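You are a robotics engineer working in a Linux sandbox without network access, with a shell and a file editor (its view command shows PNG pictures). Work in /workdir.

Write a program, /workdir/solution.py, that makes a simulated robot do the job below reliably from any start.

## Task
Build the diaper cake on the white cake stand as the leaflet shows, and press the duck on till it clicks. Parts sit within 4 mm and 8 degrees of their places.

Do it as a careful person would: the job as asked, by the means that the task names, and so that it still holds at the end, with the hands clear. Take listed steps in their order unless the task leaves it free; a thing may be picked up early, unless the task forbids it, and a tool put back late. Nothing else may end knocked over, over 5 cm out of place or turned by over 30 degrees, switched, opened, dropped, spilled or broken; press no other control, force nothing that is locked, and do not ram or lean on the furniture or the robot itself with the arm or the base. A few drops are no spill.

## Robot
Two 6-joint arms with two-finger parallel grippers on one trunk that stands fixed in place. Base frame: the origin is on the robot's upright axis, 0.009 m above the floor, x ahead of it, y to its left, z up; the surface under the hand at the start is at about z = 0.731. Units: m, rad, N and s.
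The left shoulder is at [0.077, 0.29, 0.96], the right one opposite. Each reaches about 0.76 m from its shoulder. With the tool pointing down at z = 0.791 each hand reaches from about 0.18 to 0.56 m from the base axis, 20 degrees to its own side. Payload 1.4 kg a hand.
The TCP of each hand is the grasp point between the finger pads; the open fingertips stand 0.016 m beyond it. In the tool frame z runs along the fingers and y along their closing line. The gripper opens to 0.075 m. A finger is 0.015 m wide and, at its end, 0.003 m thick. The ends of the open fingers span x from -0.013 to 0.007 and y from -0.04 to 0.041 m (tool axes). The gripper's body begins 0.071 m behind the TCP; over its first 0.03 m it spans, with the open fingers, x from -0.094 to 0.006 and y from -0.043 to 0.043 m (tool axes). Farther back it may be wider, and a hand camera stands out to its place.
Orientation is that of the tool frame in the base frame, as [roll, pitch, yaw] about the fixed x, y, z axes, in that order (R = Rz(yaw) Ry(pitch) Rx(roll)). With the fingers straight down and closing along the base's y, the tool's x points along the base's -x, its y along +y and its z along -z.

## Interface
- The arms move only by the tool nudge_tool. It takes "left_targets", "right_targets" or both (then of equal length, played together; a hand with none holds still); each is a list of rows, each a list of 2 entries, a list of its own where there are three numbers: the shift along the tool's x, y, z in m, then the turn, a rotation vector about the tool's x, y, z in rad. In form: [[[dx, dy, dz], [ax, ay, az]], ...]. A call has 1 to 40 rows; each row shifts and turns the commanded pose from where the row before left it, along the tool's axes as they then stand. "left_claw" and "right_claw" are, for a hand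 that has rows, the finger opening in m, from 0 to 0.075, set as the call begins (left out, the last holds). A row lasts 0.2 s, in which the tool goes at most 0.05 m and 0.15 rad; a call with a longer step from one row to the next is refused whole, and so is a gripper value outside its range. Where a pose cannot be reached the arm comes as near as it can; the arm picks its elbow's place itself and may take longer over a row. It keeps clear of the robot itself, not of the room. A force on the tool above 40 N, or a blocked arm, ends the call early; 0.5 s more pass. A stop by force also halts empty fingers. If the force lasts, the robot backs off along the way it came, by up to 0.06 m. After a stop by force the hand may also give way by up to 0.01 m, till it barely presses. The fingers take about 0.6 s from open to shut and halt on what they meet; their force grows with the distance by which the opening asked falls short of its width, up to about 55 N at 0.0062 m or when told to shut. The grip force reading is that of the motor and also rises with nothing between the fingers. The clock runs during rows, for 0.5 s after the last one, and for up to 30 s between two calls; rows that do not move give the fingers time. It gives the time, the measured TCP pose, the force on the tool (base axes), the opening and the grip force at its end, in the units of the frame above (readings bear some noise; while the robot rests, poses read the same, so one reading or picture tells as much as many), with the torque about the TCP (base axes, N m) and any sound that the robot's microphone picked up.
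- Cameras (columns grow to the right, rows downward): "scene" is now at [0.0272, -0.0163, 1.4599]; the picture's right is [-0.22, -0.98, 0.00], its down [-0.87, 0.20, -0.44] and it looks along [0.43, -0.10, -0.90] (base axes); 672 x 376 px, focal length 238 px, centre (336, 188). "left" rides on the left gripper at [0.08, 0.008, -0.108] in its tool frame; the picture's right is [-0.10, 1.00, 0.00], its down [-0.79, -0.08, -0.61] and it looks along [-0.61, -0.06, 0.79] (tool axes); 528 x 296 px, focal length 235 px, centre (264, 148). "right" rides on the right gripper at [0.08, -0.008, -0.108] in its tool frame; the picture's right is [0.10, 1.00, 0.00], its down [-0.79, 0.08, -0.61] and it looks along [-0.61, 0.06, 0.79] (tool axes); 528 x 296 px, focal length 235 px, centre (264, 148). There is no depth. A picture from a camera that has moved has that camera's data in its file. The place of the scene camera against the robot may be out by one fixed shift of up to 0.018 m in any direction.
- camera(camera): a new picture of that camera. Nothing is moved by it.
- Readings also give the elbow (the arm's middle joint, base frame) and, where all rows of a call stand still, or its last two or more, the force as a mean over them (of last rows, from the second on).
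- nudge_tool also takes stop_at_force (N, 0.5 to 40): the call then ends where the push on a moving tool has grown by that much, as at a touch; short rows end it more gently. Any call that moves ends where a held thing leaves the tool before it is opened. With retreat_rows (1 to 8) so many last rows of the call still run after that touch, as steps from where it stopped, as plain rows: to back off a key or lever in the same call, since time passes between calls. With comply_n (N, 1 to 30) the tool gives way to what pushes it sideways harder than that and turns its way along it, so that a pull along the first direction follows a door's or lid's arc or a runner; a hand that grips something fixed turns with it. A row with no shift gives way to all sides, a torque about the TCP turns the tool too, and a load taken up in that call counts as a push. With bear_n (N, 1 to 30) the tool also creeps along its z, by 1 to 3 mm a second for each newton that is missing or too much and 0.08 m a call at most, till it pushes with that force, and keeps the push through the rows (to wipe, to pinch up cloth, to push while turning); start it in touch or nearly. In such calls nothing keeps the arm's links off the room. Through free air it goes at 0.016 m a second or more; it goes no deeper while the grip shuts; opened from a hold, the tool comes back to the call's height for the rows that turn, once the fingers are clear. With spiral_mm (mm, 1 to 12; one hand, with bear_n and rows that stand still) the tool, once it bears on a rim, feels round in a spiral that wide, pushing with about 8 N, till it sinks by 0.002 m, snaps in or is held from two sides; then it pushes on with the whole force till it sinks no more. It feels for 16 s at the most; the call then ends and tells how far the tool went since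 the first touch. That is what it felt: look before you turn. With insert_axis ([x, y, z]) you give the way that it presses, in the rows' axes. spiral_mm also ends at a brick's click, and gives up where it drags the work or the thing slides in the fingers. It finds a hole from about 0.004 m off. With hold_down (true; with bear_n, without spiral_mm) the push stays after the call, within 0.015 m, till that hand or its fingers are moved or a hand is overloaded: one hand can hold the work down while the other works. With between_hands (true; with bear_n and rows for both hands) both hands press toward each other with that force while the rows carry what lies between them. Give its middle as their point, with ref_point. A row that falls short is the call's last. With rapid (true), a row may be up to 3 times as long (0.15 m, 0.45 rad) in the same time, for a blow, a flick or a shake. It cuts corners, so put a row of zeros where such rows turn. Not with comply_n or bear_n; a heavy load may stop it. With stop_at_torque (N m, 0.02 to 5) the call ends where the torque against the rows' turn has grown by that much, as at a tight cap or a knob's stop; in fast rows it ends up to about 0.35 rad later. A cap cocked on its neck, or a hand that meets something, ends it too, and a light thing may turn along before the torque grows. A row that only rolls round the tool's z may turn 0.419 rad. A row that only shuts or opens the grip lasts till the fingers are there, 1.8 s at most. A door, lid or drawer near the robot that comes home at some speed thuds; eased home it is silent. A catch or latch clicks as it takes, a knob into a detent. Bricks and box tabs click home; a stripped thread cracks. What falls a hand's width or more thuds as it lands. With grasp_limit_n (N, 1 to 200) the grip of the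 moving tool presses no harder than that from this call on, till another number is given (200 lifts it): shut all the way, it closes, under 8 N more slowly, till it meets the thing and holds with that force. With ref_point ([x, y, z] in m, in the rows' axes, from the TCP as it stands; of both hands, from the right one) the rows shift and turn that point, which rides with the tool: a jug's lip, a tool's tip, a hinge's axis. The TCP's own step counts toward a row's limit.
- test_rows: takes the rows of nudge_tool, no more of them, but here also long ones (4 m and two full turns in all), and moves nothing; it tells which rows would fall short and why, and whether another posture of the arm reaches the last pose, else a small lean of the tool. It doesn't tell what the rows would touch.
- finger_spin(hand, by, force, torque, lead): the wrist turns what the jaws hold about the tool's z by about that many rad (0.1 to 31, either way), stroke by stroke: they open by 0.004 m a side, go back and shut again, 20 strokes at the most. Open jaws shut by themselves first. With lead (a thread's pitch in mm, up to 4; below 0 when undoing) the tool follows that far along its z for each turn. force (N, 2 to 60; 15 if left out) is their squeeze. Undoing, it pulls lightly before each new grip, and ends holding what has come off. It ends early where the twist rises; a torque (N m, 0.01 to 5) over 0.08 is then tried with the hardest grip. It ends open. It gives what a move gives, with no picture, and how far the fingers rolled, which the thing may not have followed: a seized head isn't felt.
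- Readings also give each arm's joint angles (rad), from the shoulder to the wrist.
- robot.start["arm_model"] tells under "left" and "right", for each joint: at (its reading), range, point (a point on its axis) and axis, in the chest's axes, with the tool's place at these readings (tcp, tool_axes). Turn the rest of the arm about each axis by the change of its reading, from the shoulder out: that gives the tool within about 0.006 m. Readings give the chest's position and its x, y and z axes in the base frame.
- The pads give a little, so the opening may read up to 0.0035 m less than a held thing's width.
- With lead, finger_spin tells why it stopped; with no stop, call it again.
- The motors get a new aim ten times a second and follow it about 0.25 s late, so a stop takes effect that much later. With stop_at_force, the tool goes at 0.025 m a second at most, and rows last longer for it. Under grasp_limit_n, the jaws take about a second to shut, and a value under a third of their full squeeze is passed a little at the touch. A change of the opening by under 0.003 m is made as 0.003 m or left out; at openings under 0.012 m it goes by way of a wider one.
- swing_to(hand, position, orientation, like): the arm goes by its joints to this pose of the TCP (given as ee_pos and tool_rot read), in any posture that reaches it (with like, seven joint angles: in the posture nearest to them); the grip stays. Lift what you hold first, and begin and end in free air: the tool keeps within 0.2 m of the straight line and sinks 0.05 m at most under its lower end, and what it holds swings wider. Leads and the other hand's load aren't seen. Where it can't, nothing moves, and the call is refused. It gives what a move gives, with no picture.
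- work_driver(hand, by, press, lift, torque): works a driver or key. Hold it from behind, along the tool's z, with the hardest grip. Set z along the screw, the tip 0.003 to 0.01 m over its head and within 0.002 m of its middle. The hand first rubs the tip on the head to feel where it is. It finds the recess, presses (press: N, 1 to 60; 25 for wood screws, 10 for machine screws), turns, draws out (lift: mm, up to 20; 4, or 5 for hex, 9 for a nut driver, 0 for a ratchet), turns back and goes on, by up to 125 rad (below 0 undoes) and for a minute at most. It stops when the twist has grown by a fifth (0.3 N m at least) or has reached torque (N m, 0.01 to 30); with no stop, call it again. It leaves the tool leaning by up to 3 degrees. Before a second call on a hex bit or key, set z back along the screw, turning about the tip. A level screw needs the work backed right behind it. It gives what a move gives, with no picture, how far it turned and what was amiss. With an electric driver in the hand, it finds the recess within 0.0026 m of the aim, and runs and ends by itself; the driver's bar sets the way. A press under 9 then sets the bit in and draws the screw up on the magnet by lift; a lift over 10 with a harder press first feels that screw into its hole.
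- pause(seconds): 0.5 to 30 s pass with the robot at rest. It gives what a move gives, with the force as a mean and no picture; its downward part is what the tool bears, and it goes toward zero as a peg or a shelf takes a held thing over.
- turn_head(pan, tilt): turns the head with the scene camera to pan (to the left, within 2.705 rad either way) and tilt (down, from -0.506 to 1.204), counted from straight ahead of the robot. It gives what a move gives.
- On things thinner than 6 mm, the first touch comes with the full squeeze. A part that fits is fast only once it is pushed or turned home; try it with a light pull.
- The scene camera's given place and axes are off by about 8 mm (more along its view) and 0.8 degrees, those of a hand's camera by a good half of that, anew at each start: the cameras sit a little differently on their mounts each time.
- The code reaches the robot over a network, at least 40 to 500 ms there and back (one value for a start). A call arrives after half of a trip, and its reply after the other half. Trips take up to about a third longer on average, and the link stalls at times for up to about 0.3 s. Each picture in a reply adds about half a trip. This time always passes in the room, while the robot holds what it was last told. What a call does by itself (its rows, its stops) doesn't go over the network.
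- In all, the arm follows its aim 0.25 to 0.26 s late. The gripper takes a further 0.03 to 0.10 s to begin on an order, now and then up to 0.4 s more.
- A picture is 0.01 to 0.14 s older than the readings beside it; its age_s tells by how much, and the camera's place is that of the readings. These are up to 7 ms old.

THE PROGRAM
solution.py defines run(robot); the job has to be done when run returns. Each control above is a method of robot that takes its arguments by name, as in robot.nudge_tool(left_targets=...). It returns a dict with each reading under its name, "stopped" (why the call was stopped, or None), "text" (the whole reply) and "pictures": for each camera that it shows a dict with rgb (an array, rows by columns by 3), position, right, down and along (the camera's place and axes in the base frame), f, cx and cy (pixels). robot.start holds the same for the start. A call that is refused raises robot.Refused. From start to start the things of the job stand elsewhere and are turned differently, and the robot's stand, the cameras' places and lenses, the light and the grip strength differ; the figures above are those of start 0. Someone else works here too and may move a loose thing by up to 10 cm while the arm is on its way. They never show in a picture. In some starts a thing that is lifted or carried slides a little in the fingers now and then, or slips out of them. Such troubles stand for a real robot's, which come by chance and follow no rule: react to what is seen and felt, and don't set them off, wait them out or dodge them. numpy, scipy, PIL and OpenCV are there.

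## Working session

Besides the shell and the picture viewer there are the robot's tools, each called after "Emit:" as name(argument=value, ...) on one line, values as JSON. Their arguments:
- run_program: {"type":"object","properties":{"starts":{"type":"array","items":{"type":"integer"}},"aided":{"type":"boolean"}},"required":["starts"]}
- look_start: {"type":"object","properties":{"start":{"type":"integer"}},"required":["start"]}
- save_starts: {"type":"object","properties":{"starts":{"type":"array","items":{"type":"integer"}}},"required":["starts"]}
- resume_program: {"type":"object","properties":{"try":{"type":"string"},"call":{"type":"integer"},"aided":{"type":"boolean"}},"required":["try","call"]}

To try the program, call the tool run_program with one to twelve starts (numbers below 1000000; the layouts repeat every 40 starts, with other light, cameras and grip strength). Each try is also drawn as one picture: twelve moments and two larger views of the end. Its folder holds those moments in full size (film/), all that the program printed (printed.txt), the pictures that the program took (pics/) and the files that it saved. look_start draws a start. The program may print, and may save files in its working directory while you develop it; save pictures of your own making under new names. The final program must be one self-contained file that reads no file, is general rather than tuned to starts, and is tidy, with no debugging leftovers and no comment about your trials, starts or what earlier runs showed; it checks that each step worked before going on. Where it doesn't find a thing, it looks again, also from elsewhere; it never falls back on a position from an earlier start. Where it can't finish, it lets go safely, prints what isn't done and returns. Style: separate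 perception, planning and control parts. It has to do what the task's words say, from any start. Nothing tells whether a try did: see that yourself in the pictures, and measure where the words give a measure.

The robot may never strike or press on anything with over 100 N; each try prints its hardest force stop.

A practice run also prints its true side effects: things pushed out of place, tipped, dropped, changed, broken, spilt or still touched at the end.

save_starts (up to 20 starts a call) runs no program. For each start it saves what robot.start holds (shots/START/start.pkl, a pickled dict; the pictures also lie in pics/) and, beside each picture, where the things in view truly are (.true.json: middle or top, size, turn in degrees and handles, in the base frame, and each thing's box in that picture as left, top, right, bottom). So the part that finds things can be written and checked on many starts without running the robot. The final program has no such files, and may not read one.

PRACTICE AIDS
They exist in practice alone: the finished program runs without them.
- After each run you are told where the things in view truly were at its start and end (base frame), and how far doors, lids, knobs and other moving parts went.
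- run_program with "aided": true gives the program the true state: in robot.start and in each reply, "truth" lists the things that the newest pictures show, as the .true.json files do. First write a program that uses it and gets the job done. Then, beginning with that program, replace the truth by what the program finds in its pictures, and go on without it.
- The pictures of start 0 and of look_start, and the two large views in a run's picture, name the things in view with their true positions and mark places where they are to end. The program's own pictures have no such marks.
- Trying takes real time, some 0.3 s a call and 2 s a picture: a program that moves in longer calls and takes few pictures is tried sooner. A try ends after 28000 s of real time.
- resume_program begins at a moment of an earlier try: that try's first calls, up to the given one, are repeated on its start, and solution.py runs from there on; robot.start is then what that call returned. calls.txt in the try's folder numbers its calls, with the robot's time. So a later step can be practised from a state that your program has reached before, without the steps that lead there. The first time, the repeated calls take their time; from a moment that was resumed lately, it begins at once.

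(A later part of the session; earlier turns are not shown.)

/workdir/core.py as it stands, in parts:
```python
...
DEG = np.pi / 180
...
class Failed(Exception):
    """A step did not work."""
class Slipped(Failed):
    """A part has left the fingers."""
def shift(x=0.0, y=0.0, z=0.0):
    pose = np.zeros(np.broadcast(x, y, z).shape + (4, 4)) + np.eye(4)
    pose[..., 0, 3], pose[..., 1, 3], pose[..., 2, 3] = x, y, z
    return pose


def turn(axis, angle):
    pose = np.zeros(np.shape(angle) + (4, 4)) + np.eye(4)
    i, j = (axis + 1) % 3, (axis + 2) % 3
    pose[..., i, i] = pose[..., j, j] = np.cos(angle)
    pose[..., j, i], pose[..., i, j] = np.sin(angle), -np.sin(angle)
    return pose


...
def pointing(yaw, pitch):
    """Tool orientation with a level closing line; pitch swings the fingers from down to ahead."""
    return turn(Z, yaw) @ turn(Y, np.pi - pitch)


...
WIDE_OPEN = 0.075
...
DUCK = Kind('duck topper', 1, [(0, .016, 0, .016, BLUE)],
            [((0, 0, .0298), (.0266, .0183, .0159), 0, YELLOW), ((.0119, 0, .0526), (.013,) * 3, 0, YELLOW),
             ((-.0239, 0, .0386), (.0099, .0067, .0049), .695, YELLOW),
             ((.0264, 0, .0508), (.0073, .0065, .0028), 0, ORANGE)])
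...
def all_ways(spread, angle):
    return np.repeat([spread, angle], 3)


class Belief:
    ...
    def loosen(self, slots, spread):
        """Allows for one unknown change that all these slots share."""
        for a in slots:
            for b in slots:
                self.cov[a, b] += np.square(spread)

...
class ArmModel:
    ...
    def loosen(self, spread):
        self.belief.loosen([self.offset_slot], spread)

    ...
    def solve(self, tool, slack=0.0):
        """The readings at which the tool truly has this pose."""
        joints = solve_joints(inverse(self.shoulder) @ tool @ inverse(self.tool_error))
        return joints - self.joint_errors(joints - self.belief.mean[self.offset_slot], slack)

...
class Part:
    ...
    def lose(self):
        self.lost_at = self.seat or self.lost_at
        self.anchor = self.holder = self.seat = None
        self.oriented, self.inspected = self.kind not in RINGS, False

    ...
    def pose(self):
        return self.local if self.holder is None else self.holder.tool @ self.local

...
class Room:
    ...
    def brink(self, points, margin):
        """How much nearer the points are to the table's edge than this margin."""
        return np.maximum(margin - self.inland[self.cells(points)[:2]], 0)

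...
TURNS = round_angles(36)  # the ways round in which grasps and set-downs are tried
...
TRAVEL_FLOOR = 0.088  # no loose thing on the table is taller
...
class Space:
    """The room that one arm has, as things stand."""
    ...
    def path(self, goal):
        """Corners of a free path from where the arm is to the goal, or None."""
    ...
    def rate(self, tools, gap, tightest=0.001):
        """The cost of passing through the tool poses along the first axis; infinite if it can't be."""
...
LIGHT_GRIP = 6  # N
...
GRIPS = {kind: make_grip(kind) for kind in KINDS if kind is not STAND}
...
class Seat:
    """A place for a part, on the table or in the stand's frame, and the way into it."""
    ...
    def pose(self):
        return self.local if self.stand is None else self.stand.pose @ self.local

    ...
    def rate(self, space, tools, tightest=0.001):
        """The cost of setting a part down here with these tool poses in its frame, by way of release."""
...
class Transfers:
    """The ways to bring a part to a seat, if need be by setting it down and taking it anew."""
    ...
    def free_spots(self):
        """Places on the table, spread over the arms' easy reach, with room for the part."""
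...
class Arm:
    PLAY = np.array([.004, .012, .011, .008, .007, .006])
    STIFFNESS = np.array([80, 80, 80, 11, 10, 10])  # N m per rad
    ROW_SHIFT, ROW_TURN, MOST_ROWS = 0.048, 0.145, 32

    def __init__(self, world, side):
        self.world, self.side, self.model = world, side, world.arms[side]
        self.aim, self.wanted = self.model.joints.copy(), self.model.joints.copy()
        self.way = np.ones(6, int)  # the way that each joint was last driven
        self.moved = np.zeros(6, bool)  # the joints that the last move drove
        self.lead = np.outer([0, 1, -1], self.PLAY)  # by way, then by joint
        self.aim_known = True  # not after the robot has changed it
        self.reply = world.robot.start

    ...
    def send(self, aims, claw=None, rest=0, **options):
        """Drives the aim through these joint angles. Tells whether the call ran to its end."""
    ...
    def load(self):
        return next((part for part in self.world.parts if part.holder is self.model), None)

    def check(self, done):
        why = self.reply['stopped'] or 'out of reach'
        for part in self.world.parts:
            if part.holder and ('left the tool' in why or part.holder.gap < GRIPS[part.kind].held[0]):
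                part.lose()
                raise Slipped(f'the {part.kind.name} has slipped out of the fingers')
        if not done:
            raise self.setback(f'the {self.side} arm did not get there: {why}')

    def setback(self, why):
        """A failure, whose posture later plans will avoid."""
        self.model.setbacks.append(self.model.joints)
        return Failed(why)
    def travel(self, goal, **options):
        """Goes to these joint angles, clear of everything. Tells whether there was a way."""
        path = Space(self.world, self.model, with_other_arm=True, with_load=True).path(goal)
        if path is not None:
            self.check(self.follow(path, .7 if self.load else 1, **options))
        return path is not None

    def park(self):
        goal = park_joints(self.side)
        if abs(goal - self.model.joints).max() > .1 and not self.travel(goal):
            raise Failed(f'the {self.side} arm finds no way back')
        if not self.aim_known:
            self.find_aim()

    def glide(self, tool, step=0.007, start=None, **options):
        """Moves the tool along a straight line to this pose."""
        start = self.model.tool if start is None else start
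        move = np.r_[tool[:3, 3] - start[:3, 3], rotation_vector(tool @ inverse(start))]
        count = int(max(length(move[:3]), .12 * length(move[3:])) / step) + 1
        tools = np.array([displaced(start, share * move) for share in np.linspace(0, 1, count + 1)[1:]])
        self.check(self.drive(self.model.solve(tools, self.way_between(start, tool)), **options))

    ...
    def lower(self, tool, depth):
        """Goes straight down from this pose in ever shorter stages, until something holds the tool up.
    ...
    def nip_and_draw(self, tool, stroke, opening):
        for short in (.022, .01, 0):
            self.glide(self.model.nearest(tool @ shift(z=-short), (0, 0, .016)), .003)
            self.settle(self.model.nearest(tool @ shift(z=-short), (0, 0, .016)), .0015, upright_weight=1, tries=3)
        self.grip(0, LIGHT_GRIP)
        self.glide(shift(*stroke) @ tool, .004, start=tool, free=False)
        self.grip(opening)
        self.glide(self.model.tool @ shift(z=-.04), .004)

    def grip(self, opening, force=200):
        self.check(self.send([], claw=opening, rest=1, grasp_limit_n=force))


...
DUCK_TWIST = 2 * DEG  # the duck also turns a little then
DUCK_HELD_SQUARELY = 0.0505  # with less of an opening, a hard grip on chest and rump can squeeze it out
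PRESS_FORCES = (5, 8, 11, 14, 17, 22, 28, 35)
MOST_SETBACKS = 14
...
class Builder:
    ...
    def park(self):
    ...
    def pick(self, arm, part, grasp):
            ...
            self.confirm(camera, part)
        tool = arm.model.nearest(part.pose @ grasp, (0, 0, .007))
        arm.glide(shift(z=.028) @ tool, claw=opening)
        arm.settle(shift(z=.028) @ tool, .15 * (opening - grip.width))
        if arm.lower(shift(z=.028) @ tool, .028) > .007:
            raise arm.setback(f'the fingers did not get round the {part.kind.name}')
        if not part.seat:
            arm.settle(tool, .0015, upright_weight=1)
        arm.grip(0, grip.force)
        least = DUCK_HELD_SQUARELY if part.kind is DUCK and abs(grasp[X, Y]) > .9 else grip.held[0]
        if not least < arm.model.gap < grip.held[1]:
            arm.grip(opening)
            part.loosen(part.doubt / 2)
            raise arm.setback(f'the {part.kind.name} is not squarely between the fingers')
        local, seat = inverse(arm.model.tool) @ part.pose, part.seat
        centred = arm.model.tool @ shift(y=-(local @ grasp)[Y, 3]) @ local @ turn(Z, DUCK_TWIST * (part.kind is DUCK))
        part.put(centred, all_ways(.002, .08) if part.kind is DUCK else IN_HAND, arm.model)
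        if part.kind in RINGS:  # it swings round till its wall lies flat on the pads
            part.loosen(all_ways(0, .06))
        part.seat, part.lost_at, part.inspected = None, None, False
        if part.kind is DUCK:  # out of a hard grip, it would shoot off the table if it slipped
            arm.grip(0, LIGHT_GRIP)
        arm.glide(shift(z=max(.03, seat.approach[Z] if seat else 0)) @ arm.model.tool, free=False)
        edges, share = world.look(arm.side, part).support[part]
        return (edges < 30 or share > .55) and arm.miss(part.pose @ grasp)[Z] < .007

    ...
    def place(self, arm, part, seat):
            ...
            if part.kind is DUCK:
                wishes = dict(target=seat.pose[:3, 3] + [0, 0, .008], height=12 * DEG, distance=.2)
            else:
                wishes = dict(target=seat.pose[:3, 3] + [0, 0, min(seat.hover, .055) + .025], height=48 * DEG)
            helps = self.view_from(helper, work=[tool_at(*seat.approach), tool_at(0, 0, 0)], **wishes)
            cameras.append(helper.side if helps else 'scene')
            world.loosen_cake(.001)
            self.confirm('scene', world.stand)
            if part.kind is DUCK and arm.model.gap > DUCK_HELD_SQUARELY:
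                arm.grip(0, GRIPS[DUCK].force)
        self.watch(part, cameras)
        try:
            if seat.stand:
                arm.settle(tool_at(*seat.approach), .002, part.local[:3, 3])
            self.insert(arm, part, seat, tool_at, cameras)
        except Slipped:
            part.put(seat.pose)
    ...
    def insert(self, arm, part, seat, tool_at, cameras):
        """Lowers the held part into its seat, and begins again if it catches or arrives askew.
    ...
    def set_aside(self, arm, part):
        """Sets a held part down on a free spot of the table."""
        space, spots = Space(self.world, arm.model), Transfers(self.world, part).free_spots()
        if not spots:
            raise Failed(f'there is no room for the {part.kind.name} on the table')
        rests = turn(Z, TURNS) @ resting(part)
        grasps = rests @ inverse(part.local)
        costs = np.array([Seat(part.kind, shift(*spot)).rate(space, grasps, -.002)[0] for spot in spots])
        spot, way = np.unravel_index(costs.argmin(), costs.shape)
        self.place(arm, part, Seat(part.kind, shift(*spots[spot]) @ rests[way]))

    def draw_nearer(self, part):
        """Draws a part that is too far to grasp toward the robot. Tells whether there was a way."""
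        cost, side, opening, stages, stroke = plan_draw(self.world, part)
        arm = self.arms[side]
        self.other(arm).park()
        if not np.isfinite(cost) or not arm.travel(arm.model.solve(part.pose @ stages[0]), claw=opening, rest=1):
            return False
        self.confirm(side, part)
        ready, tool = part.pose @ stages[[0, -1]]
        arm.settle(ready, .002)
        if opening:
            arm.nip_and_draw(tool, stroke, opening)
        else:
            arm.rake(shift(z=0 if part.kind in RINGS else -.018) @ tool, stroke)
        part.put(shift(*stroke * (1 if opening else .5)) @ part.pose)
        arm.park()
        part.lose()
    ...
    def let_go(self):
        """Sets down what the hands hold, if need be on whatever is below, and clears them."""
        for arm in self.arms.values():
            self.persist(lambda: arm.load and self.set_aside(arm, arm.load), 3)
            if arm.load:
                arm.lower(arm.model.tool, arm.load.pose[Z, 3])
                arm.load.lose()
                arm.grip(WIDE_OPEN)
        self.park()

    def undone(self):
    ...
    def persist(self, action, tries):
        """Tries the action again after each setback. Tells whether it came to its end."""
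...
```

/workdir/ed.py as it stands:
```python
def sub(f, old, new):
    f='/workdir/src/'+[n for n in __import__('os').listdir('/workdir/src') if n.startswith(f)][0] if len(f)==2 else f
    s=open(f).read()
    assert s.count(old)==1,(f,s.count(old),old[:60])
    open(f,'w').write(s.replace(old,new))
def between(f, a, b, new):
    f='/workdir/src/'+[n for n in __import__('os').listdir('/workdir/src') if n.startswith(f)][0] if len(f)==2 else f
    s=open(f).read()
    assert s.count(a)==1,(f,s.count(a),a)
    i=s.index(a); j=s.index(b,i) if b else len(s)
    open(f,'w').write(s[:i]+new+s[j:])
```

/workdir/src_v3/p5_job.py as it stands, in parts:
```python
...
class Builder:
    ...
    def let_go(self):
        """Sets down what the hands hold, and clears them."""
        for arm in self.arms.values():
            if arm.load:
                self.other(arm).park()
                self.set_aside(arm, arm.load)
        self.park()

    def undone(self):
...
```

```bash
cd /workdir && for r in 049 050 051 052 053 042 043 044; do for d in runs/${r}_*; do [ -f $d/trace.txt ] && awk -v d=$d '/PICK/{duck=($4=="duck"); n=0} duck&&/grip \(0/{n++; if(n<=2) printf "%s ", $5} duck&&/PLACE/{print d, $3; duck=0}' $d/trace.txt; done; done 2>/dev/null | awk '{print $NF, $1, $2}' | sort | awk '{printf "%s %s %s; ", $1,$2,$3}'; echo; sed -n 283,520p src/p3*.py
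```

```text
cake 0.0363 0.0365; cake 0.0365 0.0367; cake 0.0365 0.037; cake 0.0366 0.0367; cake 0.0485 0.0486; cake 0.0515 0.0518; cake 0.0516 0.0516; cake 0.0516 0.0521; cake 0.0517 0.0521; cake 0.0518 0.052; cake 0.0518 0.0522; cake 0.052 0.052; cake 0.052 0.0521; cake 0.052 0.0524; cake 0.052 0.0524; cake 0.052 0.0524; cake 0.052 0.0524; cake 0.0521 0.0524; cake 0.0521 0.0525; cake 0.0522 0.0522; cake 0.0522 0.0524; cake 0.0522 0.0524; cake 0.0522 0.0525; cake 0.0522 0.0525; cake 0.0522 0.0526; cake 0.0523 0.0525; cake 0.0524 0.0524; cake 0.0524 0.0524; cake 0.0524 0.0525; cake 0.0524 0.0526; cake 0.0524 0.0526; cake 0.0525 0.0525; cake 0.0525 0.0526; cake 0.0525 0.0526; table 0.0315 0.0; table 0.0362 0.0365; table 0.0362 0.0365; table 0.0362 0.0365; table 0.0364 0.0368; table 0.0366 0.0367; table 0.0514 0.0517; table 0.0518 0.0518; table 0.052 0.0525; table 0.0522 0.0525; table 0.0523 0.0525; table 0.0524 0.0526; table 0.0655 0.0659; table 0.0684 0.0688; table 0.0686 0.069; table 0.0692 0.0695; table 0.0706 0.0709; table 0.0711 0.0714; table 0.0712 0.0716; 
class Seat:
    """A place for a part, on the table or in the stand's frame, and the way into it."""

    def __init__(self, kind, pose, approach=(0, 0, .04), hover=0.012, stand=None, precision=0.004):
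        self.kind, self.local, self.stand = kind, pose, stand
        self.approach, self.hover, self.precision = np.array(approach), hover, precision
        self.home = self

    def turned(self, rotation):
        """The same place with the part facing another way."""
        seat = copy.copy(self)
        seat.local = self.local @ rotation
        return seat

    @property
    def pose(self):
        return self.local if self.stand is None else self.stand.pose @ self.local

    def misfit(self, part):
        """How far the part is from here, as a share of what the task allows."""
        off = inverse(self.pose) @ part.pose
        angle = np.arccos(min(off[Z, Z], 1)) if self.kind in ROLLS else length(rotation_vector(off))
        middle = np.array([[0, 0, self.kind.height / 2]])
        return max(length(carry(off, middle) - middle)[0] / ALLOWED_SHIFT, angle / ALLOWED_TURN)

    def rate(self, space, tools, tightest=0.001):
        """The cost of setting a part down here with these tool poses in its frame, by way of release."""
        releases = RELEASES if self.kind in ROLLS and self.stand else RELEASES[:1]
        gap, hover = GRIPS[self.kind].width + .006, np.array([0, 0, self.hover])
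        way_in = [shift(*offset) @ self.pose @ tools
                  for offset in (self.approach, (self.approach + hover) / 2, hover, hover / 2)]
        above = space.rate(np.array(way_in if self.stand else way_in[:1]), gap, tightest)
        costs = np.full((len(releases),) + above.shape, np.inf)
        able = np.isfinite(above)
        for cost, (release, extra) in zip(costs, releases):
            down = space.rate((self.pose @ release @ tools[able])[None], gap, tightest)
            cost[able] = np.maximum(above[able], down) + extra
            able &= cost > above + extra + .5
        return costs

    def hemmed_in(self, world):
        return all(np.isinf(self.grasp_costs(Space(world, model))).all() for model in world.arms.values())

    def grasp_costs(self, space):
        """The cost of setting a part down here, for each of its kind's grasps."""
        costs = self.rate(space, GRIPS[self.kind].tools).min(0)
        return np.broadcast_to(costs.min(1, keepdims=True), costs.shape) if self.kind in ROLLS else costs


def cake_seats(stand, phase):
    """The leaflet's places, step by step, with the whole cake turned by phase on the round stand."""
    def on_axis(kind, z, hover):
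        return [Seat(kind, shift(z=z) @ turn(Z, phase), (0, 0, PEG_TOP + .022 - z), hover, stand, .0006)]

    def in_ring(kind, z, radius, first):
        return [Seat(kind, turn(Z, angle) @ shift(radius, 0, z), circle(.02, .06, angle), .053, stand, .001)
                for angle in phase + first + round_angles(kind.count)]

    tier = DISC_TOP + ROLL_HEIGHT
    return {BAND: on_axis(BAND, PLATE_TOP, .016), DIAPER: in_ring(DIAPER, DISC_TOP, .0497, 90 * DEG),
            TIER: on_axis(TIER, tier, PEG_TOP + .005 - tier), TERRY: in_ring(TERRY, tier + TIER_FLOOR, .031, 45 * DEG),
            DUCK: on_axis(DUCK, DUCK_SEAT, PEG_TOP + .005 - DUCK_SEAT)}


def ring_order(world, seats):
    """The cost and the best order of the free seats of a ring of rolls: those set first hinder the hand."""
    kind, count, foot = seats[0].kind, len(seats), shift(*seats[0].stand.pose[:3, 3])
    wall = (BAND, foot @ shift(z=PLATE_TOP)) if kind is DIAPER else (TIER, foot @ shift(z=DISC_TOP + ROLL_HEIGHT))
    loose = np.array([part.middle for part in world.of(kind) if not part.seat] or [world.stand.middle])
    free = frozenset(i for i in range(count) if all(part.seat is not seats[i] for part in world.parts))

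    @functools.lru_cache(None)
    def grasp_costs(i, *taken):
        costs = []
        for model in world.arms.values():
            space = Space(world, model)
            space.shapes = [(STAND, foot), wall] + [(kind, seats[j].pose) for j in taken]
            beyond = np.mean(length(loose - model.shoulder[:3, 3]) > .68)
            setting = seats[i].rate(space, GRIPS[kind].tools).min(0)
            costs.append(setting + GRIPS[kind].costs + SET_DOWN_COST * beyond ** 3)
        return np.array(costs)

    @functools.lru_cache(None)
    def best(left):
        """The cost and the order of filling these seats when all others are taken."""
        options = []
        for i in left:
            here = np.max([grasp_costs(i, j) for j in range(count) if j not in left] or [grasp_costs(i)], 0).min()
            cost, order = best(left - {i})
            options.append((min(here, HOPELESS) + cost, (i,) + order))
        return min(options, default=(0, ()))

    return best(free)


def clear_hold(space, pose, planned, seen):
    """A part's pose in the hand as it is seen, but turned back toward the planned one as far as it
    takes to keep the hand clear of things when the part is brought to this pose."""
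    back = rotation_vector(planned @ inverse(seen))
    holds = np.array([displaced(seen, np.r_[0, 0, 0, share * back]) for share in np.linspace(0, 1, 7)])
    clear = space.clearance(space.model.solve(pose @ inverse(holds)))
    return holds[np.argmax(clear > min(clear[-1], 0) - .002)]


def pre_grasp(tools):
    """Where the open hand waits and looks before it goes to these grasps."""
    return shift(z=.04) @ tools @ shift(z=-.018)


def opening_for(part):
    """How far the fingers open for a part: less in the cake and close to the robot."""
    grip = GRIPS[part.kind]
    return min(grip.opening, grip.width + (.009 if part.seat else .012 + max(part.middle[X] - .2, 0)))


BLADE = np.array([.0072, 0, -.002])  # the point on the shut fingers' edge that presses the duck
PRESSES = (shift(-.0115, 0, .0456) @ turn(Z, np.add.outer([-90, 90], np.arange(-20, 21, 10)).ravel() * DEG)
           @ pointing(0, np.array([[84], [90], [96]]) * DEG) @ shift(*-BLADE)).reshape(-1, 4, 4)


def plan_press(world, pose):
    """The cost, the arm and the tool pose in the duck's frame for pressing on the duck's back."""
    tools = pose @ PRESSES
    ways = np.array([shift(z=.035) @ tools, tools])
    costs = np.array([Space(world, model, without=world.of(DUCK)).rate(ways, 0, .002)
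                      for model in world.arms.values()]) + 10 * PRESSES[:, X, Z] ** 2 + 30 * PRESSES[:, Z, Z] ** 2
    arm, best = np.unravel_index(costs.argmin(), costs.shape)
    return costs.min(), list(world.arms)[arm], PRESSES[best]


def rakes(part, aim):
    """Ways to put the shut fingertips into a ring or over anything else, reaching out in this direction:
    the opening, the tool poses stage by stage, and the costs."""
    first, highest = (.02 - part.kind.radius, .035) if part.kind in RINGS else (.004, .051)
    out, z, pitch, roll = grid(first + np.arange(0, .041, .005), np.arange(.02, highest, .002),
                               np.arange(40, 86, 4) * DEG, np.array([0, -50, 50, -90, 90]) * DEG).T
    tools = (shift(*part.middle[:2]) @ turn(Z, aim) @ shift(out, 0, z) @ pointing(0, pitch)
             @ turn(Z, roll) @ shift(z=-.016))
    return 0, np.array([shift(z=.04) @ tools, tools]), 400 * z + 2 * pitch - 100 * out * (part.kind not in RINGS)


def nips(duck, aim):
    """Like rakes, but surer: ways to slide the open fingertips round the duck's head or socket."""
    socket, up, past, yaw, pitch, roll = grid([0, 1], [0, .002, .004], [-.002, .002, .006], [-.2, 0, .2],
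                                              np.arange(48, 76, 3) * DEG, np.arange(-105, 106, 15) * DEG).T
    centres = carry(duck.pose, np.where(socket[:, None], [0, 0, .008], DUCK.eggs[1][0][:3, 3]))
    tools = shift(*centres.T) @ shift(z=up) @ pointing(aim + yaw, pitch) @ turn(Z, roll) @ shift(z=past - .016)
    askew = socket * (tools[:, :3, Y] @ duck.pose[:3, Z])
    costs = np.where(abs(askew) < .3, 40 * askew ** 2 + 300 * up - 1000 * past - 15, np.inf)
    return .042, tools @ shift(z=np.array([[-.04], [-.02], [-.01], [0]])), costs


class Draw(NamedTuple):
    """How a part that is too far for a grasp is drawn nearer."""
    cost: float
    side: str
    opening: float
    stages: np.ndarray  # tool poses in the part's frame, up to the touch
    stroke: np.ndarray


def plan_draw(world, part):
    model = min(world.arms.values(), key=lambda model: length(part.middle - model.shoulder[:3, 3]))
    away = part.middle - model.shoulder[:3, 3]
    by_cake, draws = Space(world, model, without=set(world.parts) - set(world.cake)), []
    for ways in (rakes, nips) if part.kind is DUCK else (rakes,):
        opening, stages, reaching = ways(part, heading(away))
        reaching += Space(world, model).rate(stages, opening) if length(away[:2]) > .55 else np.inf
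        stages, reaching = stages[:, np.argsort(reaching)[:1000]], np.sort(reaching)[:1000]
        for far, extra in ((.08, 0), (.05, 3), (.025, 8)):
            stroke = circle(-far * (1.6 if opening else 1), 0, heading(away))
            drawing = np.array([shift(*stroke / 2) @ stages[-1], shift(*stroke) @ stages[-1]])
            costs = reaching + Space(world, model, without=[part]).rate(drawing, opening) + extra
            for i in np.argsort(costs)[:200]:
                clear = by_cake.clearance(model.solve(drawing[:, i]), opening, floor=-1).min()
                cost = costs[i] + 30 * np.exp(-max(clear, 0) / .008)
                draws.append(Draw(cost, model.side, opening, inverse(part.pose) @ stages[:, i], stroke))
    return min(draws, key=lambda draw: draw.cost)


class Transfers:
    """The ways to bring a part to a seat, if need be by setting it down and taking it anew."""

    def __init__(self, world, part, without=(), brush=0.0):
        self.world, self.part, self.grip = world, part, GRIPS[part.kind]
        self.spaces = [Space(world, model, [part, *without], brush=brush) for model in world.arms.values()]
        tools = part.pose @ self.grip.tools
        self.take = np.array([space.rate(np.array([pre_grasp(tools), tools]), opening_for(part), .0015)
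                              for space in self.spaces]) + self.grip.costs + 20 * tools[..., Z, Y] ** 2

    def free_spots(self):
        """Places on the table, spread over the arms' easy reach, with room for the part."""
        room, kind = self.world.room, self.part.kind
        clear = room.free - .01
        for other, pose in self.spaces[0].shapes:
            middle = (pose @ shift(z=other.height / 2))[:2, 3]
            clear = np.minimum(clear, length(room.spots - middle) - (other.radius if pose[Z, Z] > .9 else other.size))
        spots, clear = room.spots[clear > kind.radius + .025], clear[clear > kind.radius + .025]
        chosen = [] if self.part.seat or self.part.holder else [self.part.middle[:2]]
        for wish in grid([.27, .38, .49], [0, -.12, .12, -.25, .25, -.4, .4]) if len(spots) else []:
            spot = spots[np.argmin(length(spots - wish) - 2 * np.minimum(clear - kind.radius, .07))]
            if all(length(spot - other) > .05 for other in chosen):
                chosen.append(spot)
        return chosen

    def turned_seats(self, seat, rest):
        """The seat in all its turns, and what each grasp of each arm costs there."""
        tools = turn(Z, TURNS) @ rest @ self.grip.tools[:, :1]
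        way_in = seat.pose @ np.array([pre_grasp(tools), tools])
        costs = np.array([np.maximum(seat.rate(space, tools)[0], space.rate(way_in, self.grip.opening, .003))
                          for space in self.spaces])
        if self.part.kind in ROLLS:
            return [(seat, costs.min(-1, keepdims=True))]
        return [(seat.turned(turn(Z, yaw) @ rest), np.roll(costs, -k, -1)) for k, yaw in enumerate(TURNS)]

    def table_stops(self):
        return [(seat, costs + 30 * self.world.room.brink(np.r_[spot, 0], .2)) for spot in self.free_spots()
                for seat, costs in self.turned_seats(Seat(self.part.kind, shift(*spot)), resting(self.part))]

    def plan(self, goals, directly=False):
        """The whole cost of the best way to one of these seats, and its first move: arm, grasp and seat."""
        leave = np.array([[seat.grasp_costs(space) for space in self.spaces] for seat in goals])
        targets, leave, stops = np.array(goals)[leave.argmin(0)], leave.min(0), []
        if not directly and (self.take + leave).min() > self.take.min() + leave.min() + SET_DOWN_COST:
            stops += self.table_stops
            if goals[0].stand and self.part.kind not in ROLLS:
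                stops += [(seat, costs + SET_DOWN_COST) for seat, costs in self.turned_seats(goals[0], np.eye(4))]
        seats, costs = np.array([seat for seat, _ in stops]), np.array([costs for _, costs in stops])
        for _ in range(3 if stops else 0):
            onward = costs + (costs + self.grip.costs + leave).min((1, 2, 3), keepdims=True) + SET_DOWN_COST
            targets = np.where(onward.min(0) < leave, seats[onward.argmin(0)], targets)
            leave = np.minimum(leave, onward.min(0))
        best = np.unravel_index((self.take + leave).argmin(), leave.shape)
        return (self.take + leave)[best], self.spaces[best[0]].model.side, self.grip.tools[best[1:]], targets[best]


def choose_top(world, roll):
```

```bash
cd /workdir && sed -n 1,212p src/p3*.py; sed -n 520,600p src/p3*.py
```

```text
# ======================================================================================
# Planning: clearances, paths, viewpoints, grasps and the order of moves
# ======================================================================================

TURNS = round_angles(36)  # the ways round in which grasps and set-downs are tried
TRAVEL_MARGIN = 0.022
TRAVEL_FLOOR = 0.088  # no loose thing on the table is taller
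BRUSH = 0.002  # the share of the usual clearance that is given up where there is no other way


def park_joints(side):
    return np.array([1.05 * SIDES[side], -.4, 1.9, 1.1, 0, 0])


def part_balls(kind):
    """A carried part as balls in its own frame."""
    if kind in RINGS:
        rim = np.vstack([circle(kind.radius - .006, z, round_angles(24)) for z in (.008, .036)])
        floor = np.vstack([circle(radius, .008, round_angles(12)) for radius in (.02, .038)])
        centres = np.vstack([rim, floor])
        return np.c_[centres, np.full(len(centres), .01)]
    if kind is DUCK:
        return np.array([[0, 0, .011, .016], [0, 0, .038, .033]])
    return ball_row((0, 0, .017), (0, 0, .068), .023, 4)


class Space:
    """The room that one arm has, as things stand."""

    def __init__(self, world, model, without=(), with_other_arm=False, with_load=False, brush=0.0):
        self.model, self.room = model, world.room
        self.brush = brush  # it may come closer than usual to the parts, and so to its joints' limits
        self.shapes = [(part.kind, part.pose) for part in world.parts
                       if part not in without and part.holder is not model]
        self.other = np.zeros((0, 4))
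        if with_other_arm:
            self.other = coarse_balls(next(arm for arm in world.arms.values() if arm is not model))
        self.load = [np.c_[carry(part.local, balls[:, :3]), balls[:, 3]] for part in world.parts
                     if with_load and part.holder is model for balls in [part_balls(part.kind)]]

    def balls(self, frames, gap):
        hand = np.vstack(hand_pieces(self.model.gap if gap is None else gap))
        hand[:, 3] += np.interp(hand[:, Z], (-.07, -.005), (.003, 0))  # less sure away from the tips
        groups = list(LINK_BALLS.items()) + [(6, np.vstack([hand] + self.load))]
        centres = [carry(frames[:, i].astype(np.float32), balls[:, :3].astype(np.float32)) for i, balls in groups]
        return np.hstack(centres), np.concatenate([balls[:, 3] for _, balls in groups]).astype(np.float32)

    def own_clearance(self, joints, gap):
        """How far the hand is from where the robot, which goes by its readings, would stop it short of its body."""
        frames, hand = self.model.nominal_shoulder @ link_frames(joints), slice(LINK_BALL_COUNT, None)
        centres, radii = self.balls(frames, gap)
        radii[len(radii) - sum(map(len, self.load)):] -= .012  # it keeps more room than a load needs
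        upper_arm = carry(inverse(frames[:, 1]), centres[:, hand])
        upper_arm[..., Z] -= upper_arm[..., Z].clip(0, LINKS[1, Z, 3])
        return (np.minimum(body_distance(centres[:, hand]), length(upper_arm) - .04) - radii[hand]).min(1)

    def clearance(self, joints, gap=None, floor=0.0, enough=0.04):
        """The least distance between the arm and anything else, for each row of joint angles."""
        if len(joints) > 1500:
            return np.concatenate([self.clearance(half, gap, floor, enough) for half in np.array_split(joints, 2)])
        centres, radii = self.balls(self.model.frames(joints), gap)
        from_room = np.minimum(centres[..., Z] - floor, self.room.distance(centres) - .004) - radii
        least = np.minimum(from_room.min(1), enough)
        low, high = (centres - radii[:, None]).min(1), (centres + radii[:, None]).max(1)
        near = np.flatnonzero(centres[:, LINK_BALL_COUNT:, X].min(1) < .24)
        if len(near):
            least[near] = np.minimum(least[near], self.own_clearance(joints[near], gap) + 3 * self.brush)
        fore = slice(len(LINK_BALLS[1]), LINK_BALL_COUNT)
        least = np.minimum(least, (body_distance(centres[:, fore]) - radii[fore] - .005).min(1))
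        for kind, pose in self.shapes:
            corners = carry(pose, grid([-1, 1], [-1, 1], [0, 1]) * [kind.radius, kind.radius, kind.height])
            near = np.flatnonzero((np.maximum(corners.min(0) - high, low - corners.max(0)) < least[:, None]).all(1))
            if len(near):
                local = carry(inverse(pose).astype(np.float32), centres[near])
                least[near] = np.minimum(least[near], (kind.distance(local) - radii).min(1) + self.brush)
        for ball in self.other.astype(np.float32):
            near = np.flatnonzero((np.maximum(ball[:3] - high, low - ball[:3]) < least[:, None] + ball[3]).all(1))
            if len(near):
                least[near] = np.minimum(least[near], (length(centres[near] - ball[:3]) - radii).min(1) - ball[3])
        return np.where(joint_room(joints) > -.04, least, -1)

    def way_out(self, joints):
        """Short straight moves from a tight place to where the arm can travel. A load is taken away
        from the table's edge before it is lifted high."""
        steps = np.vstack([[0, 0, .03], circle(.018, .026, round_angles(8)), circle(.022, .004, round_angles(8))])
        path = [joints]
        for _ in range(12):
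            here, above_floor = (self.clearance(path[-1][None], floor=floor)[0] for floor in (0, TRAVEL_FLOOR))
            if above_floor >= TRAVEL_MARGIN:
                break
            tools = shift(*steps.T) @ self.model.frames(path[-1])[6]
            ends = self.model.solve(tools)
            middles, clear = self.clearance((ends + path[-1]) / 2), self.clearance(ends)
            safe = (joint_room(ends) > 0) & (np.minimum(middles, clear) > min(here - .0007, .012))
            if not safe.any():
                break
            brink = self.room.brink(tools[:, :3, 3], .14) * (len(path) < 6)
            gain = (clear + 2 * self.clearance(ends, floor=TRAVEL_FLOOR) + .3 * steps[:, Z]
                    - 20 * len(self.load) * brink ** 2)
            path.append(ends[np.where(safe, gain, -9).argmax()])
        return path

    def path(self, goal):
        """Corners of a free path from where the arm is to the goal, or None."""
        if self.clearance(goal[None])[0] < -.002:
            return None
        first, last = self.way_out(self.model.joints), self.way_out(goal)
        ends = np.array([first[-1], last[-1]])
        floor = min(TRAVEL_FLOOR, min(self.clearance(ends, floor=1.0)) + 1.0 - TRAVEL_MARGIN)
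        margin = min(TRAVEL_MARGIN, min(self.clearance(ends, floor=floor))) - .003
        if margin < .002:
            return None

        def free(a, b):
            count = int(abs(a - b) @ [.6, .6, .45, .3, .2, .1] / .02) + 2
            return self.clearance(np.linspace(a, b, count), floor=floor, enough=.03).min() >= margin

        if free(*ends):
            return first[1:] + last[::-1]
        random = np.random.default_rng(0)
        mix = random.dirichlet([1, 1, .6], 240) @ np.vstack([ends, np.r_[ends[:, 0].mean(), -.3, 1.4, 1, 0, 0]])
        nodes = mix + random.normal(size=mix.shape) * random.uniform(.05, .45, (len(mix), 1))
        nodes = np.vstack([ends, nodes[(joint_room(nodes) > .05) & (self.clearance(nodes, floor=floor) > .03)]])
        costs = length((nodes[:, None] - nodes) * [1, 1, .8, .5, .4, .25]) + .1
        costs[0, 1] = costs[1, 0] = 0
        checked = set()
        for _ in range(400):
            before = csgraph.dijkstra(costs, indices=1, return_predecessors=True)[1]
            if before[0] < 0:
                break
            route = [0]
            while route[-1] != 1:
                route.append(before[route[-1]])
            for a, b in zip(route, route[1:]):
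                if (a, b) not in checked and not free(nodes[a], nodes[b]):
                    costs[a, b] = costs[b, a] = 0
                    break
                checked.add((a, b))
            else:
                return first[1:] + list(nodes[route[1:-1]]) + last[::-1]
        return None

    def rate(self, tools, gap, tightest=0.001):
        """The cost of passing through the tool poses along the first axis; infinite if it can't be."""
        joints = self.model.solve(tools)
        room = joint_room(joints).min(0)
        able = room > .015 - 20 * self.brush
        clear = np.full(room.shape, -1.0)
        clear[able] = 0.012
        for stage in joints[::-1]:
            if able.any():
                clear[able] = np.minimum(clear[able], self.clearance(stage[able], gap, enough=.012))
                able &= clear > tightest
        cost = (2 * np.exp(-room / .12) + 8 * np.exp(-room / .03) + 4 * np.exp(-abs(clear - tightest) / .003)
                + .12 * np.sum(joints[-1][..., 4:] ** 2, -1)
                + sum(3 * np.exp(-(length(joints[-1] - setback) / .3) ** 2) for setback in self.model.setbacks))
        return np.where(able, cost, np.inf)


def coarse_balls(model, joints=None):
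    """An arm as a few large balls in the world."""
    frames = model.frames(model.joints if joints is None else joints)
    hand = np.array([[-.01, -.03, -.01, .034], [-.01, .03, -.01, .034], [-.02, 0, -.065, .07],
                     [-.06, 0, -.08, .062], [.07, 0, -.118, .036], [-.044, 0, -.165, .055]])
    return np.vstack([np.c_[carry(frames[i], balls[:, :3]), balls[:, 3] + .012]
                      for i, balls in [(6, hand)] + list(LINK_BALLS.items())])


def viewpoints(world, model, target, side=None, height=50 * DEG, distance=0.24, work=()):
    """Joint angles, best first, from which the hand camera sees the target point. side is the wanted
    compass direction from the target; work, tool poses of the other arm to see past and keep off."""
    target = np.asarray(target)
    compass, slope, far, aside, over = grid(round_angles(24), np.arange(3, 90, 12) * DEG, np.arange(.17, .5, .05),
                                            [-.4, 0, .4], [.1, .3]).T
    eyes = target + circle(far * np.cos(slope), far * np.sin(slope), compass)
    level = np.arctan2(-model.mount[X, Z], model.mount[Z, Z])
    aims = pointing(compass + np.pi + aside / np.maximum(np.cos(slope), .3), np.pi / 2 - slope + over - level)
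    tools = shift(*eyes.T) @ aims @ shift(*-model.mount[:3, 3])
    joints = model.solve(tools)
    cost = (((slope - height) / .4) ** 2 + (np.log(far / distance) / .35) ** 2
            + abs(aside) * np.where(over < .2, 8, 2.5)
            + np.exp(-joint_room(joints) / .15) + .12 * length(joints - model.joints))
    if side is not None:
        cost += (wrap(compass - side) / .5) ** 2
    order = np.flatnonzero(joint_room(joints) > .04)
    space = Space(world, model, with_load=True)
    worker = next(arm for arm in world.arms.values() if arm is not model)
    for tool in work:
        space.other = np.vstack([space.other, coarse_balls(worker, worker.solve(tool))])
        balls, sights = np.vstack(worker.pieces(worker.solve(tool))), (eyes[order] - target) / far[order, None]
        along = np.clip(sights @ (balls[:, :3] - target).T, .005, far[order, None])
        beside = length(target + along[..., None] * sights[:, None] - balls[:, :3]) - balls[:, 3]
        cost[order] += 6 * np.clip(1 - beside / (.008 + .12 * along), 0, 1).max(1)
    order = order[np.argsort(cost[order])]
    for batch in np.array_split(order, len(order) // 100 + 1):
        yield from joints[batch][space.clearance(joints[batch], WIDE_OPEN, TRAVEL_FLOOR) > .03]


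def bite(pitch, depth, reach=np.inf):
    """Tool pose, from the top of an upright thing, with the fingertips that far down it. They are
    centred on its axis, but reach past it by no more than that."""
    corners = np.array([[.0072, 0, -.055], [.0072, 0, .014], [.0045, 0, .016], [-.009, 0, .0134], [-.057, 0, -.044]])
    rim = carry(pointing(0, pitch), np.vstack([np.linspace(a, b, 80) for a, b in zip(corners, corners[1:])]))
    height = -depth - rim[:, Z].min()
    sunk = rim[rim[:, Z] + height < 0, X]
    return shift(min(np.ptp(sunk) / 2, reach) - sunk.max(), 0, height) @ pointing(0, pitch)


def pinch(pitch):
    """Tool pose that has the middle of the pads at the origin."""
def choose_top(world, roll):
    """A roll's ends are alike: of a lying one, that which is easier to grasp becomes the top."""
    def cost(anchor):
        roll.anchor = anchor
        return Transfers(world, roll, brush=BRUSH).take.min()

    roll.anchor = min([roll.anchor, roll.anchor @ shift(z=roll.kind.height) @ turn(X, np.pi)], key=cost)


def choose_phase(world):
    """The turn of the whole cake at and near which its parts are easiest to set."""
    band = Transfers(world, world.of(BAND)[0])
    duck = Transfers(world, world.of(DUCK)[0], [part for part in world.parts if part is not world.stand])
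    if not np.isfinite(duck.take).any():  # it will be drawn nearer
        duck.take = np.min([duck.take] + [costs for _, costs in duck.table_stops], 0) + duck.grip.costs

    def cost(kind, phase):
        seats = cake_seats(world.stand, phase)[kind]
        if kind in ROLLS:
            return ring_order(world, seats)[0]
        if kind is BAND:
            return .2 * min(band.plan(seats)[0], HOPELESS)
        return 3 * min(duck.plan(seats)[0] + plan_press(world, seats[0].pose)[0], HOPELESS)

    phases, costs = round_angles(360), 0
    for kind, count in ((BAND, 36), (DIAPER, 10), (TERRY, 5), (DUCK, 36)):
        samples = round_angles(count) / kind.count
        costs += np.interp(phases, samples, [cost(kind, each) for each in samples], period=2 * np.pi / kind.count)
    return phases[ndimage.gaussian_filter1d(costs, 3, mode='wrap').argmin()]
```

```bash
cd /workdir && python - <<'E'
import sys; sys.path.insert(0,'/workdir')
from ed import *
sub('p4','''        why = self.reply['stopped'] or 'out of reach'
        for part in self.world.parts:
            if part.holder and ('left the tool' in why or part.holder.gap < GRIPS[part.kind].held[0]):
                part.lose()
                raise Slipped(f'the {part.kind.name} has slipped out of the fingers')
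        if not done:
''','''        why = self.reply['stopped'] or 'out of reach'
        if 'left the tool' in why:  # the fingers may yet catch it as they shut
            self.send([], rest=5)
        for part in self.world.parts:
            if part.holder and part.holder.gap < min(GRIPS[part.kind].held[0], self.EMPTY):
                part.lose()
                raise Slipped(f'the {part.kind.name} has slipped out of the fingers')
        if 'left the tool' in why and self.load:
            self.load.loosen(all_ways(.005, .2))
        if not done:
''')
sub('p4','''    ROW_SHIFT, ROW_TURN, MOST_ROWS = 0.048, 0.145, 32
''','''    ROW_SHIFT, ROW_TURN, MOST_ROWS = 0.048, 0.145, 32
    EMPTY = 0.004  # fingers that shut further than this hold nothing but a ring's wall
''')
sub('p4','''        self.check(self.send([], claw=opening, rest=1, grasp_limit_n=force))
''','''        """Opens or shuts the fingers. What they then hold is told by their opening."""
        done = self.send([], claw=opening, rest=1, grasp_limit_n=force)
        self.check(done or not self.load and 'left the tool' in self.reply['stopped'])
''')
sub('p4','''        self.glide(shift(*stroke) @ tool, .004, start=tool, free=False)
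        self.grip(opening)
''','''        try:
            self.glide(shift(*stroke) @ tool, .004, start=tool, free=False)
        finally:
            self.grip(opening)
''')
sub('p5','''        arm.grip(0, grip.force)
        least = DUCK_HELD_SQUARELY if part.kind is DUCK and abs(grasp[X, Y]) > .9 else grip.held[0]
        if not least < arm.model.gap < grip.held[1]:
''','''        least, forces = DUCK_HOLDS[abs(grasp[:3, Y]).argmax()] if part.kind is DUCK else (grip.held[0], [grip.force])
        for force in forces:
            arm.grip(0, force)
        if not least < arm.model.gap < grip.held[1]:
''')
sub('p5','''        if part.kind is DUCK:  # out of a hard grip, it would shoot off the table if it slipped
            arm.grip(0, LIGHT_GRIP)
''','')
sub('p5','''DUCK_HELD_SQUARELY = 0.0505  # with less of an opening, a hard grip on chest and rump can squeeze it out
''','''# By the duck's axis along which the fingers shut: the least opening of a square hold, and the forces in turn.
# It is carried lightly, for out of a hard grip it would shoot off the table if it slipped.
DUCK_HOLDS = {X: (.0505, [GRIPS[DUCK].force, LIGHT_GRIP]), Y: (.034, [GRIPS[DUCK].force, LIGHT_GRIP]),
              Z: (.058, [LIGHT_GRIP, LIGHT_GRIP])}
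''')
sub('p5','arm.model.gap > DUCK_HELD_SQUARELY','arm.model.gap > DUCK_HOLDS[X][0]')
sub('p5','''        spot, way = np.unravel_index(costs.argmin(), costs.shape)
        self.place(arm, part, Seat(part.kind, shift(*spots[spot]) @ rests[way]))
''','''        spot, way = np.unravel_index(costs.argmin(), costs.shape)
        if np.isfinite(costs[spot, way]):
            self.place(arm, part, Seat(part.kind, shift(*spots[spot]) @ rests[way]))
        else:
            self.lay_down(arm, part, spots)

    def lay_down(self, arm, part, spots):
        """Lowers a part that is held askew until it meets the table, and lets it come to rest there."""
        places = shift(*np.transpose(spots), TRAVEL_FLOOR)[:, None, None]
        tools = (places @ pointing(TURNS, np.array([[10], [30]]) * DEG)).reshape(-1, 4, 4)
        costs = Space(self.world, arm.model).rate(np.array([tools, shift(z=-.065) @ tools]), WIDE_OPEN)
        tool = tools[np.argmin(costs + 30 * self.world.room.brink(tools[:, :3, 3], .2))]
        if not arm.travel(arm.model.solve(shift(z=.03) @ tool), rest=1):
            raise Failed(f'there is no way to lay the {part.kind.name} down')
        arm.lower(shift(z=.03) @ tool, .095)
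        part.lose()
        arm.grip(WIDE_OPEN)
        arm.glide(shift(z=.05) @ arm.model.tool, free=False)
''')
sub('p5','''        """Sets down what the hands hold, if need be on whatever is below, and clears them."""
        for arm in self.arms.values():
            self.persist(lambda: arm.load and self.set_aside(arm, arm.load), 3)
            if arm.load:
                arm.lower(arm.model.tool, arm.load.pose[Z, 3])
                arm.load.lose()
                arm.grip(WIDE_OPEN)
        self.park()
''','''        """Sets down what the hands hold, and clears them."""
        for arm in self.arms.values():
            self.persist(lambda: arm.load and self.set_aside(arm, arm.load), 2)
            if arm.load:
                self.lay_down(arm, arm.load, Transfers(self.world, arm.load).free_spots())
        self.park()
''')
E
grep -n "def shift" -A12 src/p0*.py; grep -n "def pointing" -A6 src/p0*.py; grep -n "def brink" -A8 src/p*.py; sed -n '/^class Part/,/^class /p' src/p2*.py
```

```text
35:def shift(x=0.0, y=0.0, z=0.0):
36-    pose = np.zeros(np.broadcast(x, y, z).shape + (4, 4)) + np.eye(4)
37-    pose[..., 0, 3], pose[..., 1, 3], pose[..., 2, 3] = x, y, z
38-    return pose
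39-
40-
41-def turn(axis, angle):
42-    pose = np.zeros(np.shape(angle) + (4, 4)) + np.eye(4)
43-    i, j = (axis + 1) % 3, (axis + 2) % 3
44-    pose[..., i, i] = pose[..., j, j] = np.cos(angle)
45-    pose[..., j, i], pose[..., i, j] = np.sin(angle), -np.sin(angle)
46-    return pose
47-
109:def pointing(yaw, pitch):
110-    """Tool orientation with a level closing line; pitch swings the fingers from down to ahead."""
111-    return turn(Z, yaw) @ turn(Y, np.pi - pitch)
112-
113-
114-# ---- The arms ----
115-
src/p2_world.py:132:    def brink(self, points, margin):
src/p2_world.py-133-        """How much nearer the points are to the table's edge than this margin."""
src/p2_world.py-134-        return np.maximum(margin - self.inland[self.cells(points)[:2]], 0)
src/p2_world.py-135-
src/p2_world.py-136-    def shows_table(self, eye, rays):
src/p2_world.py-137-        """Which rays end on the bare table, rather than on the pale wall, floor or leaflet."""
src/p2_world.py-138-        return self.bare[self.cells(eye - rays * eye[Z] / np.minimum(rays[:, Z:], -1e-3))[:2]]
src/p2_world.py-139-
src/p2_world.py-140-
```

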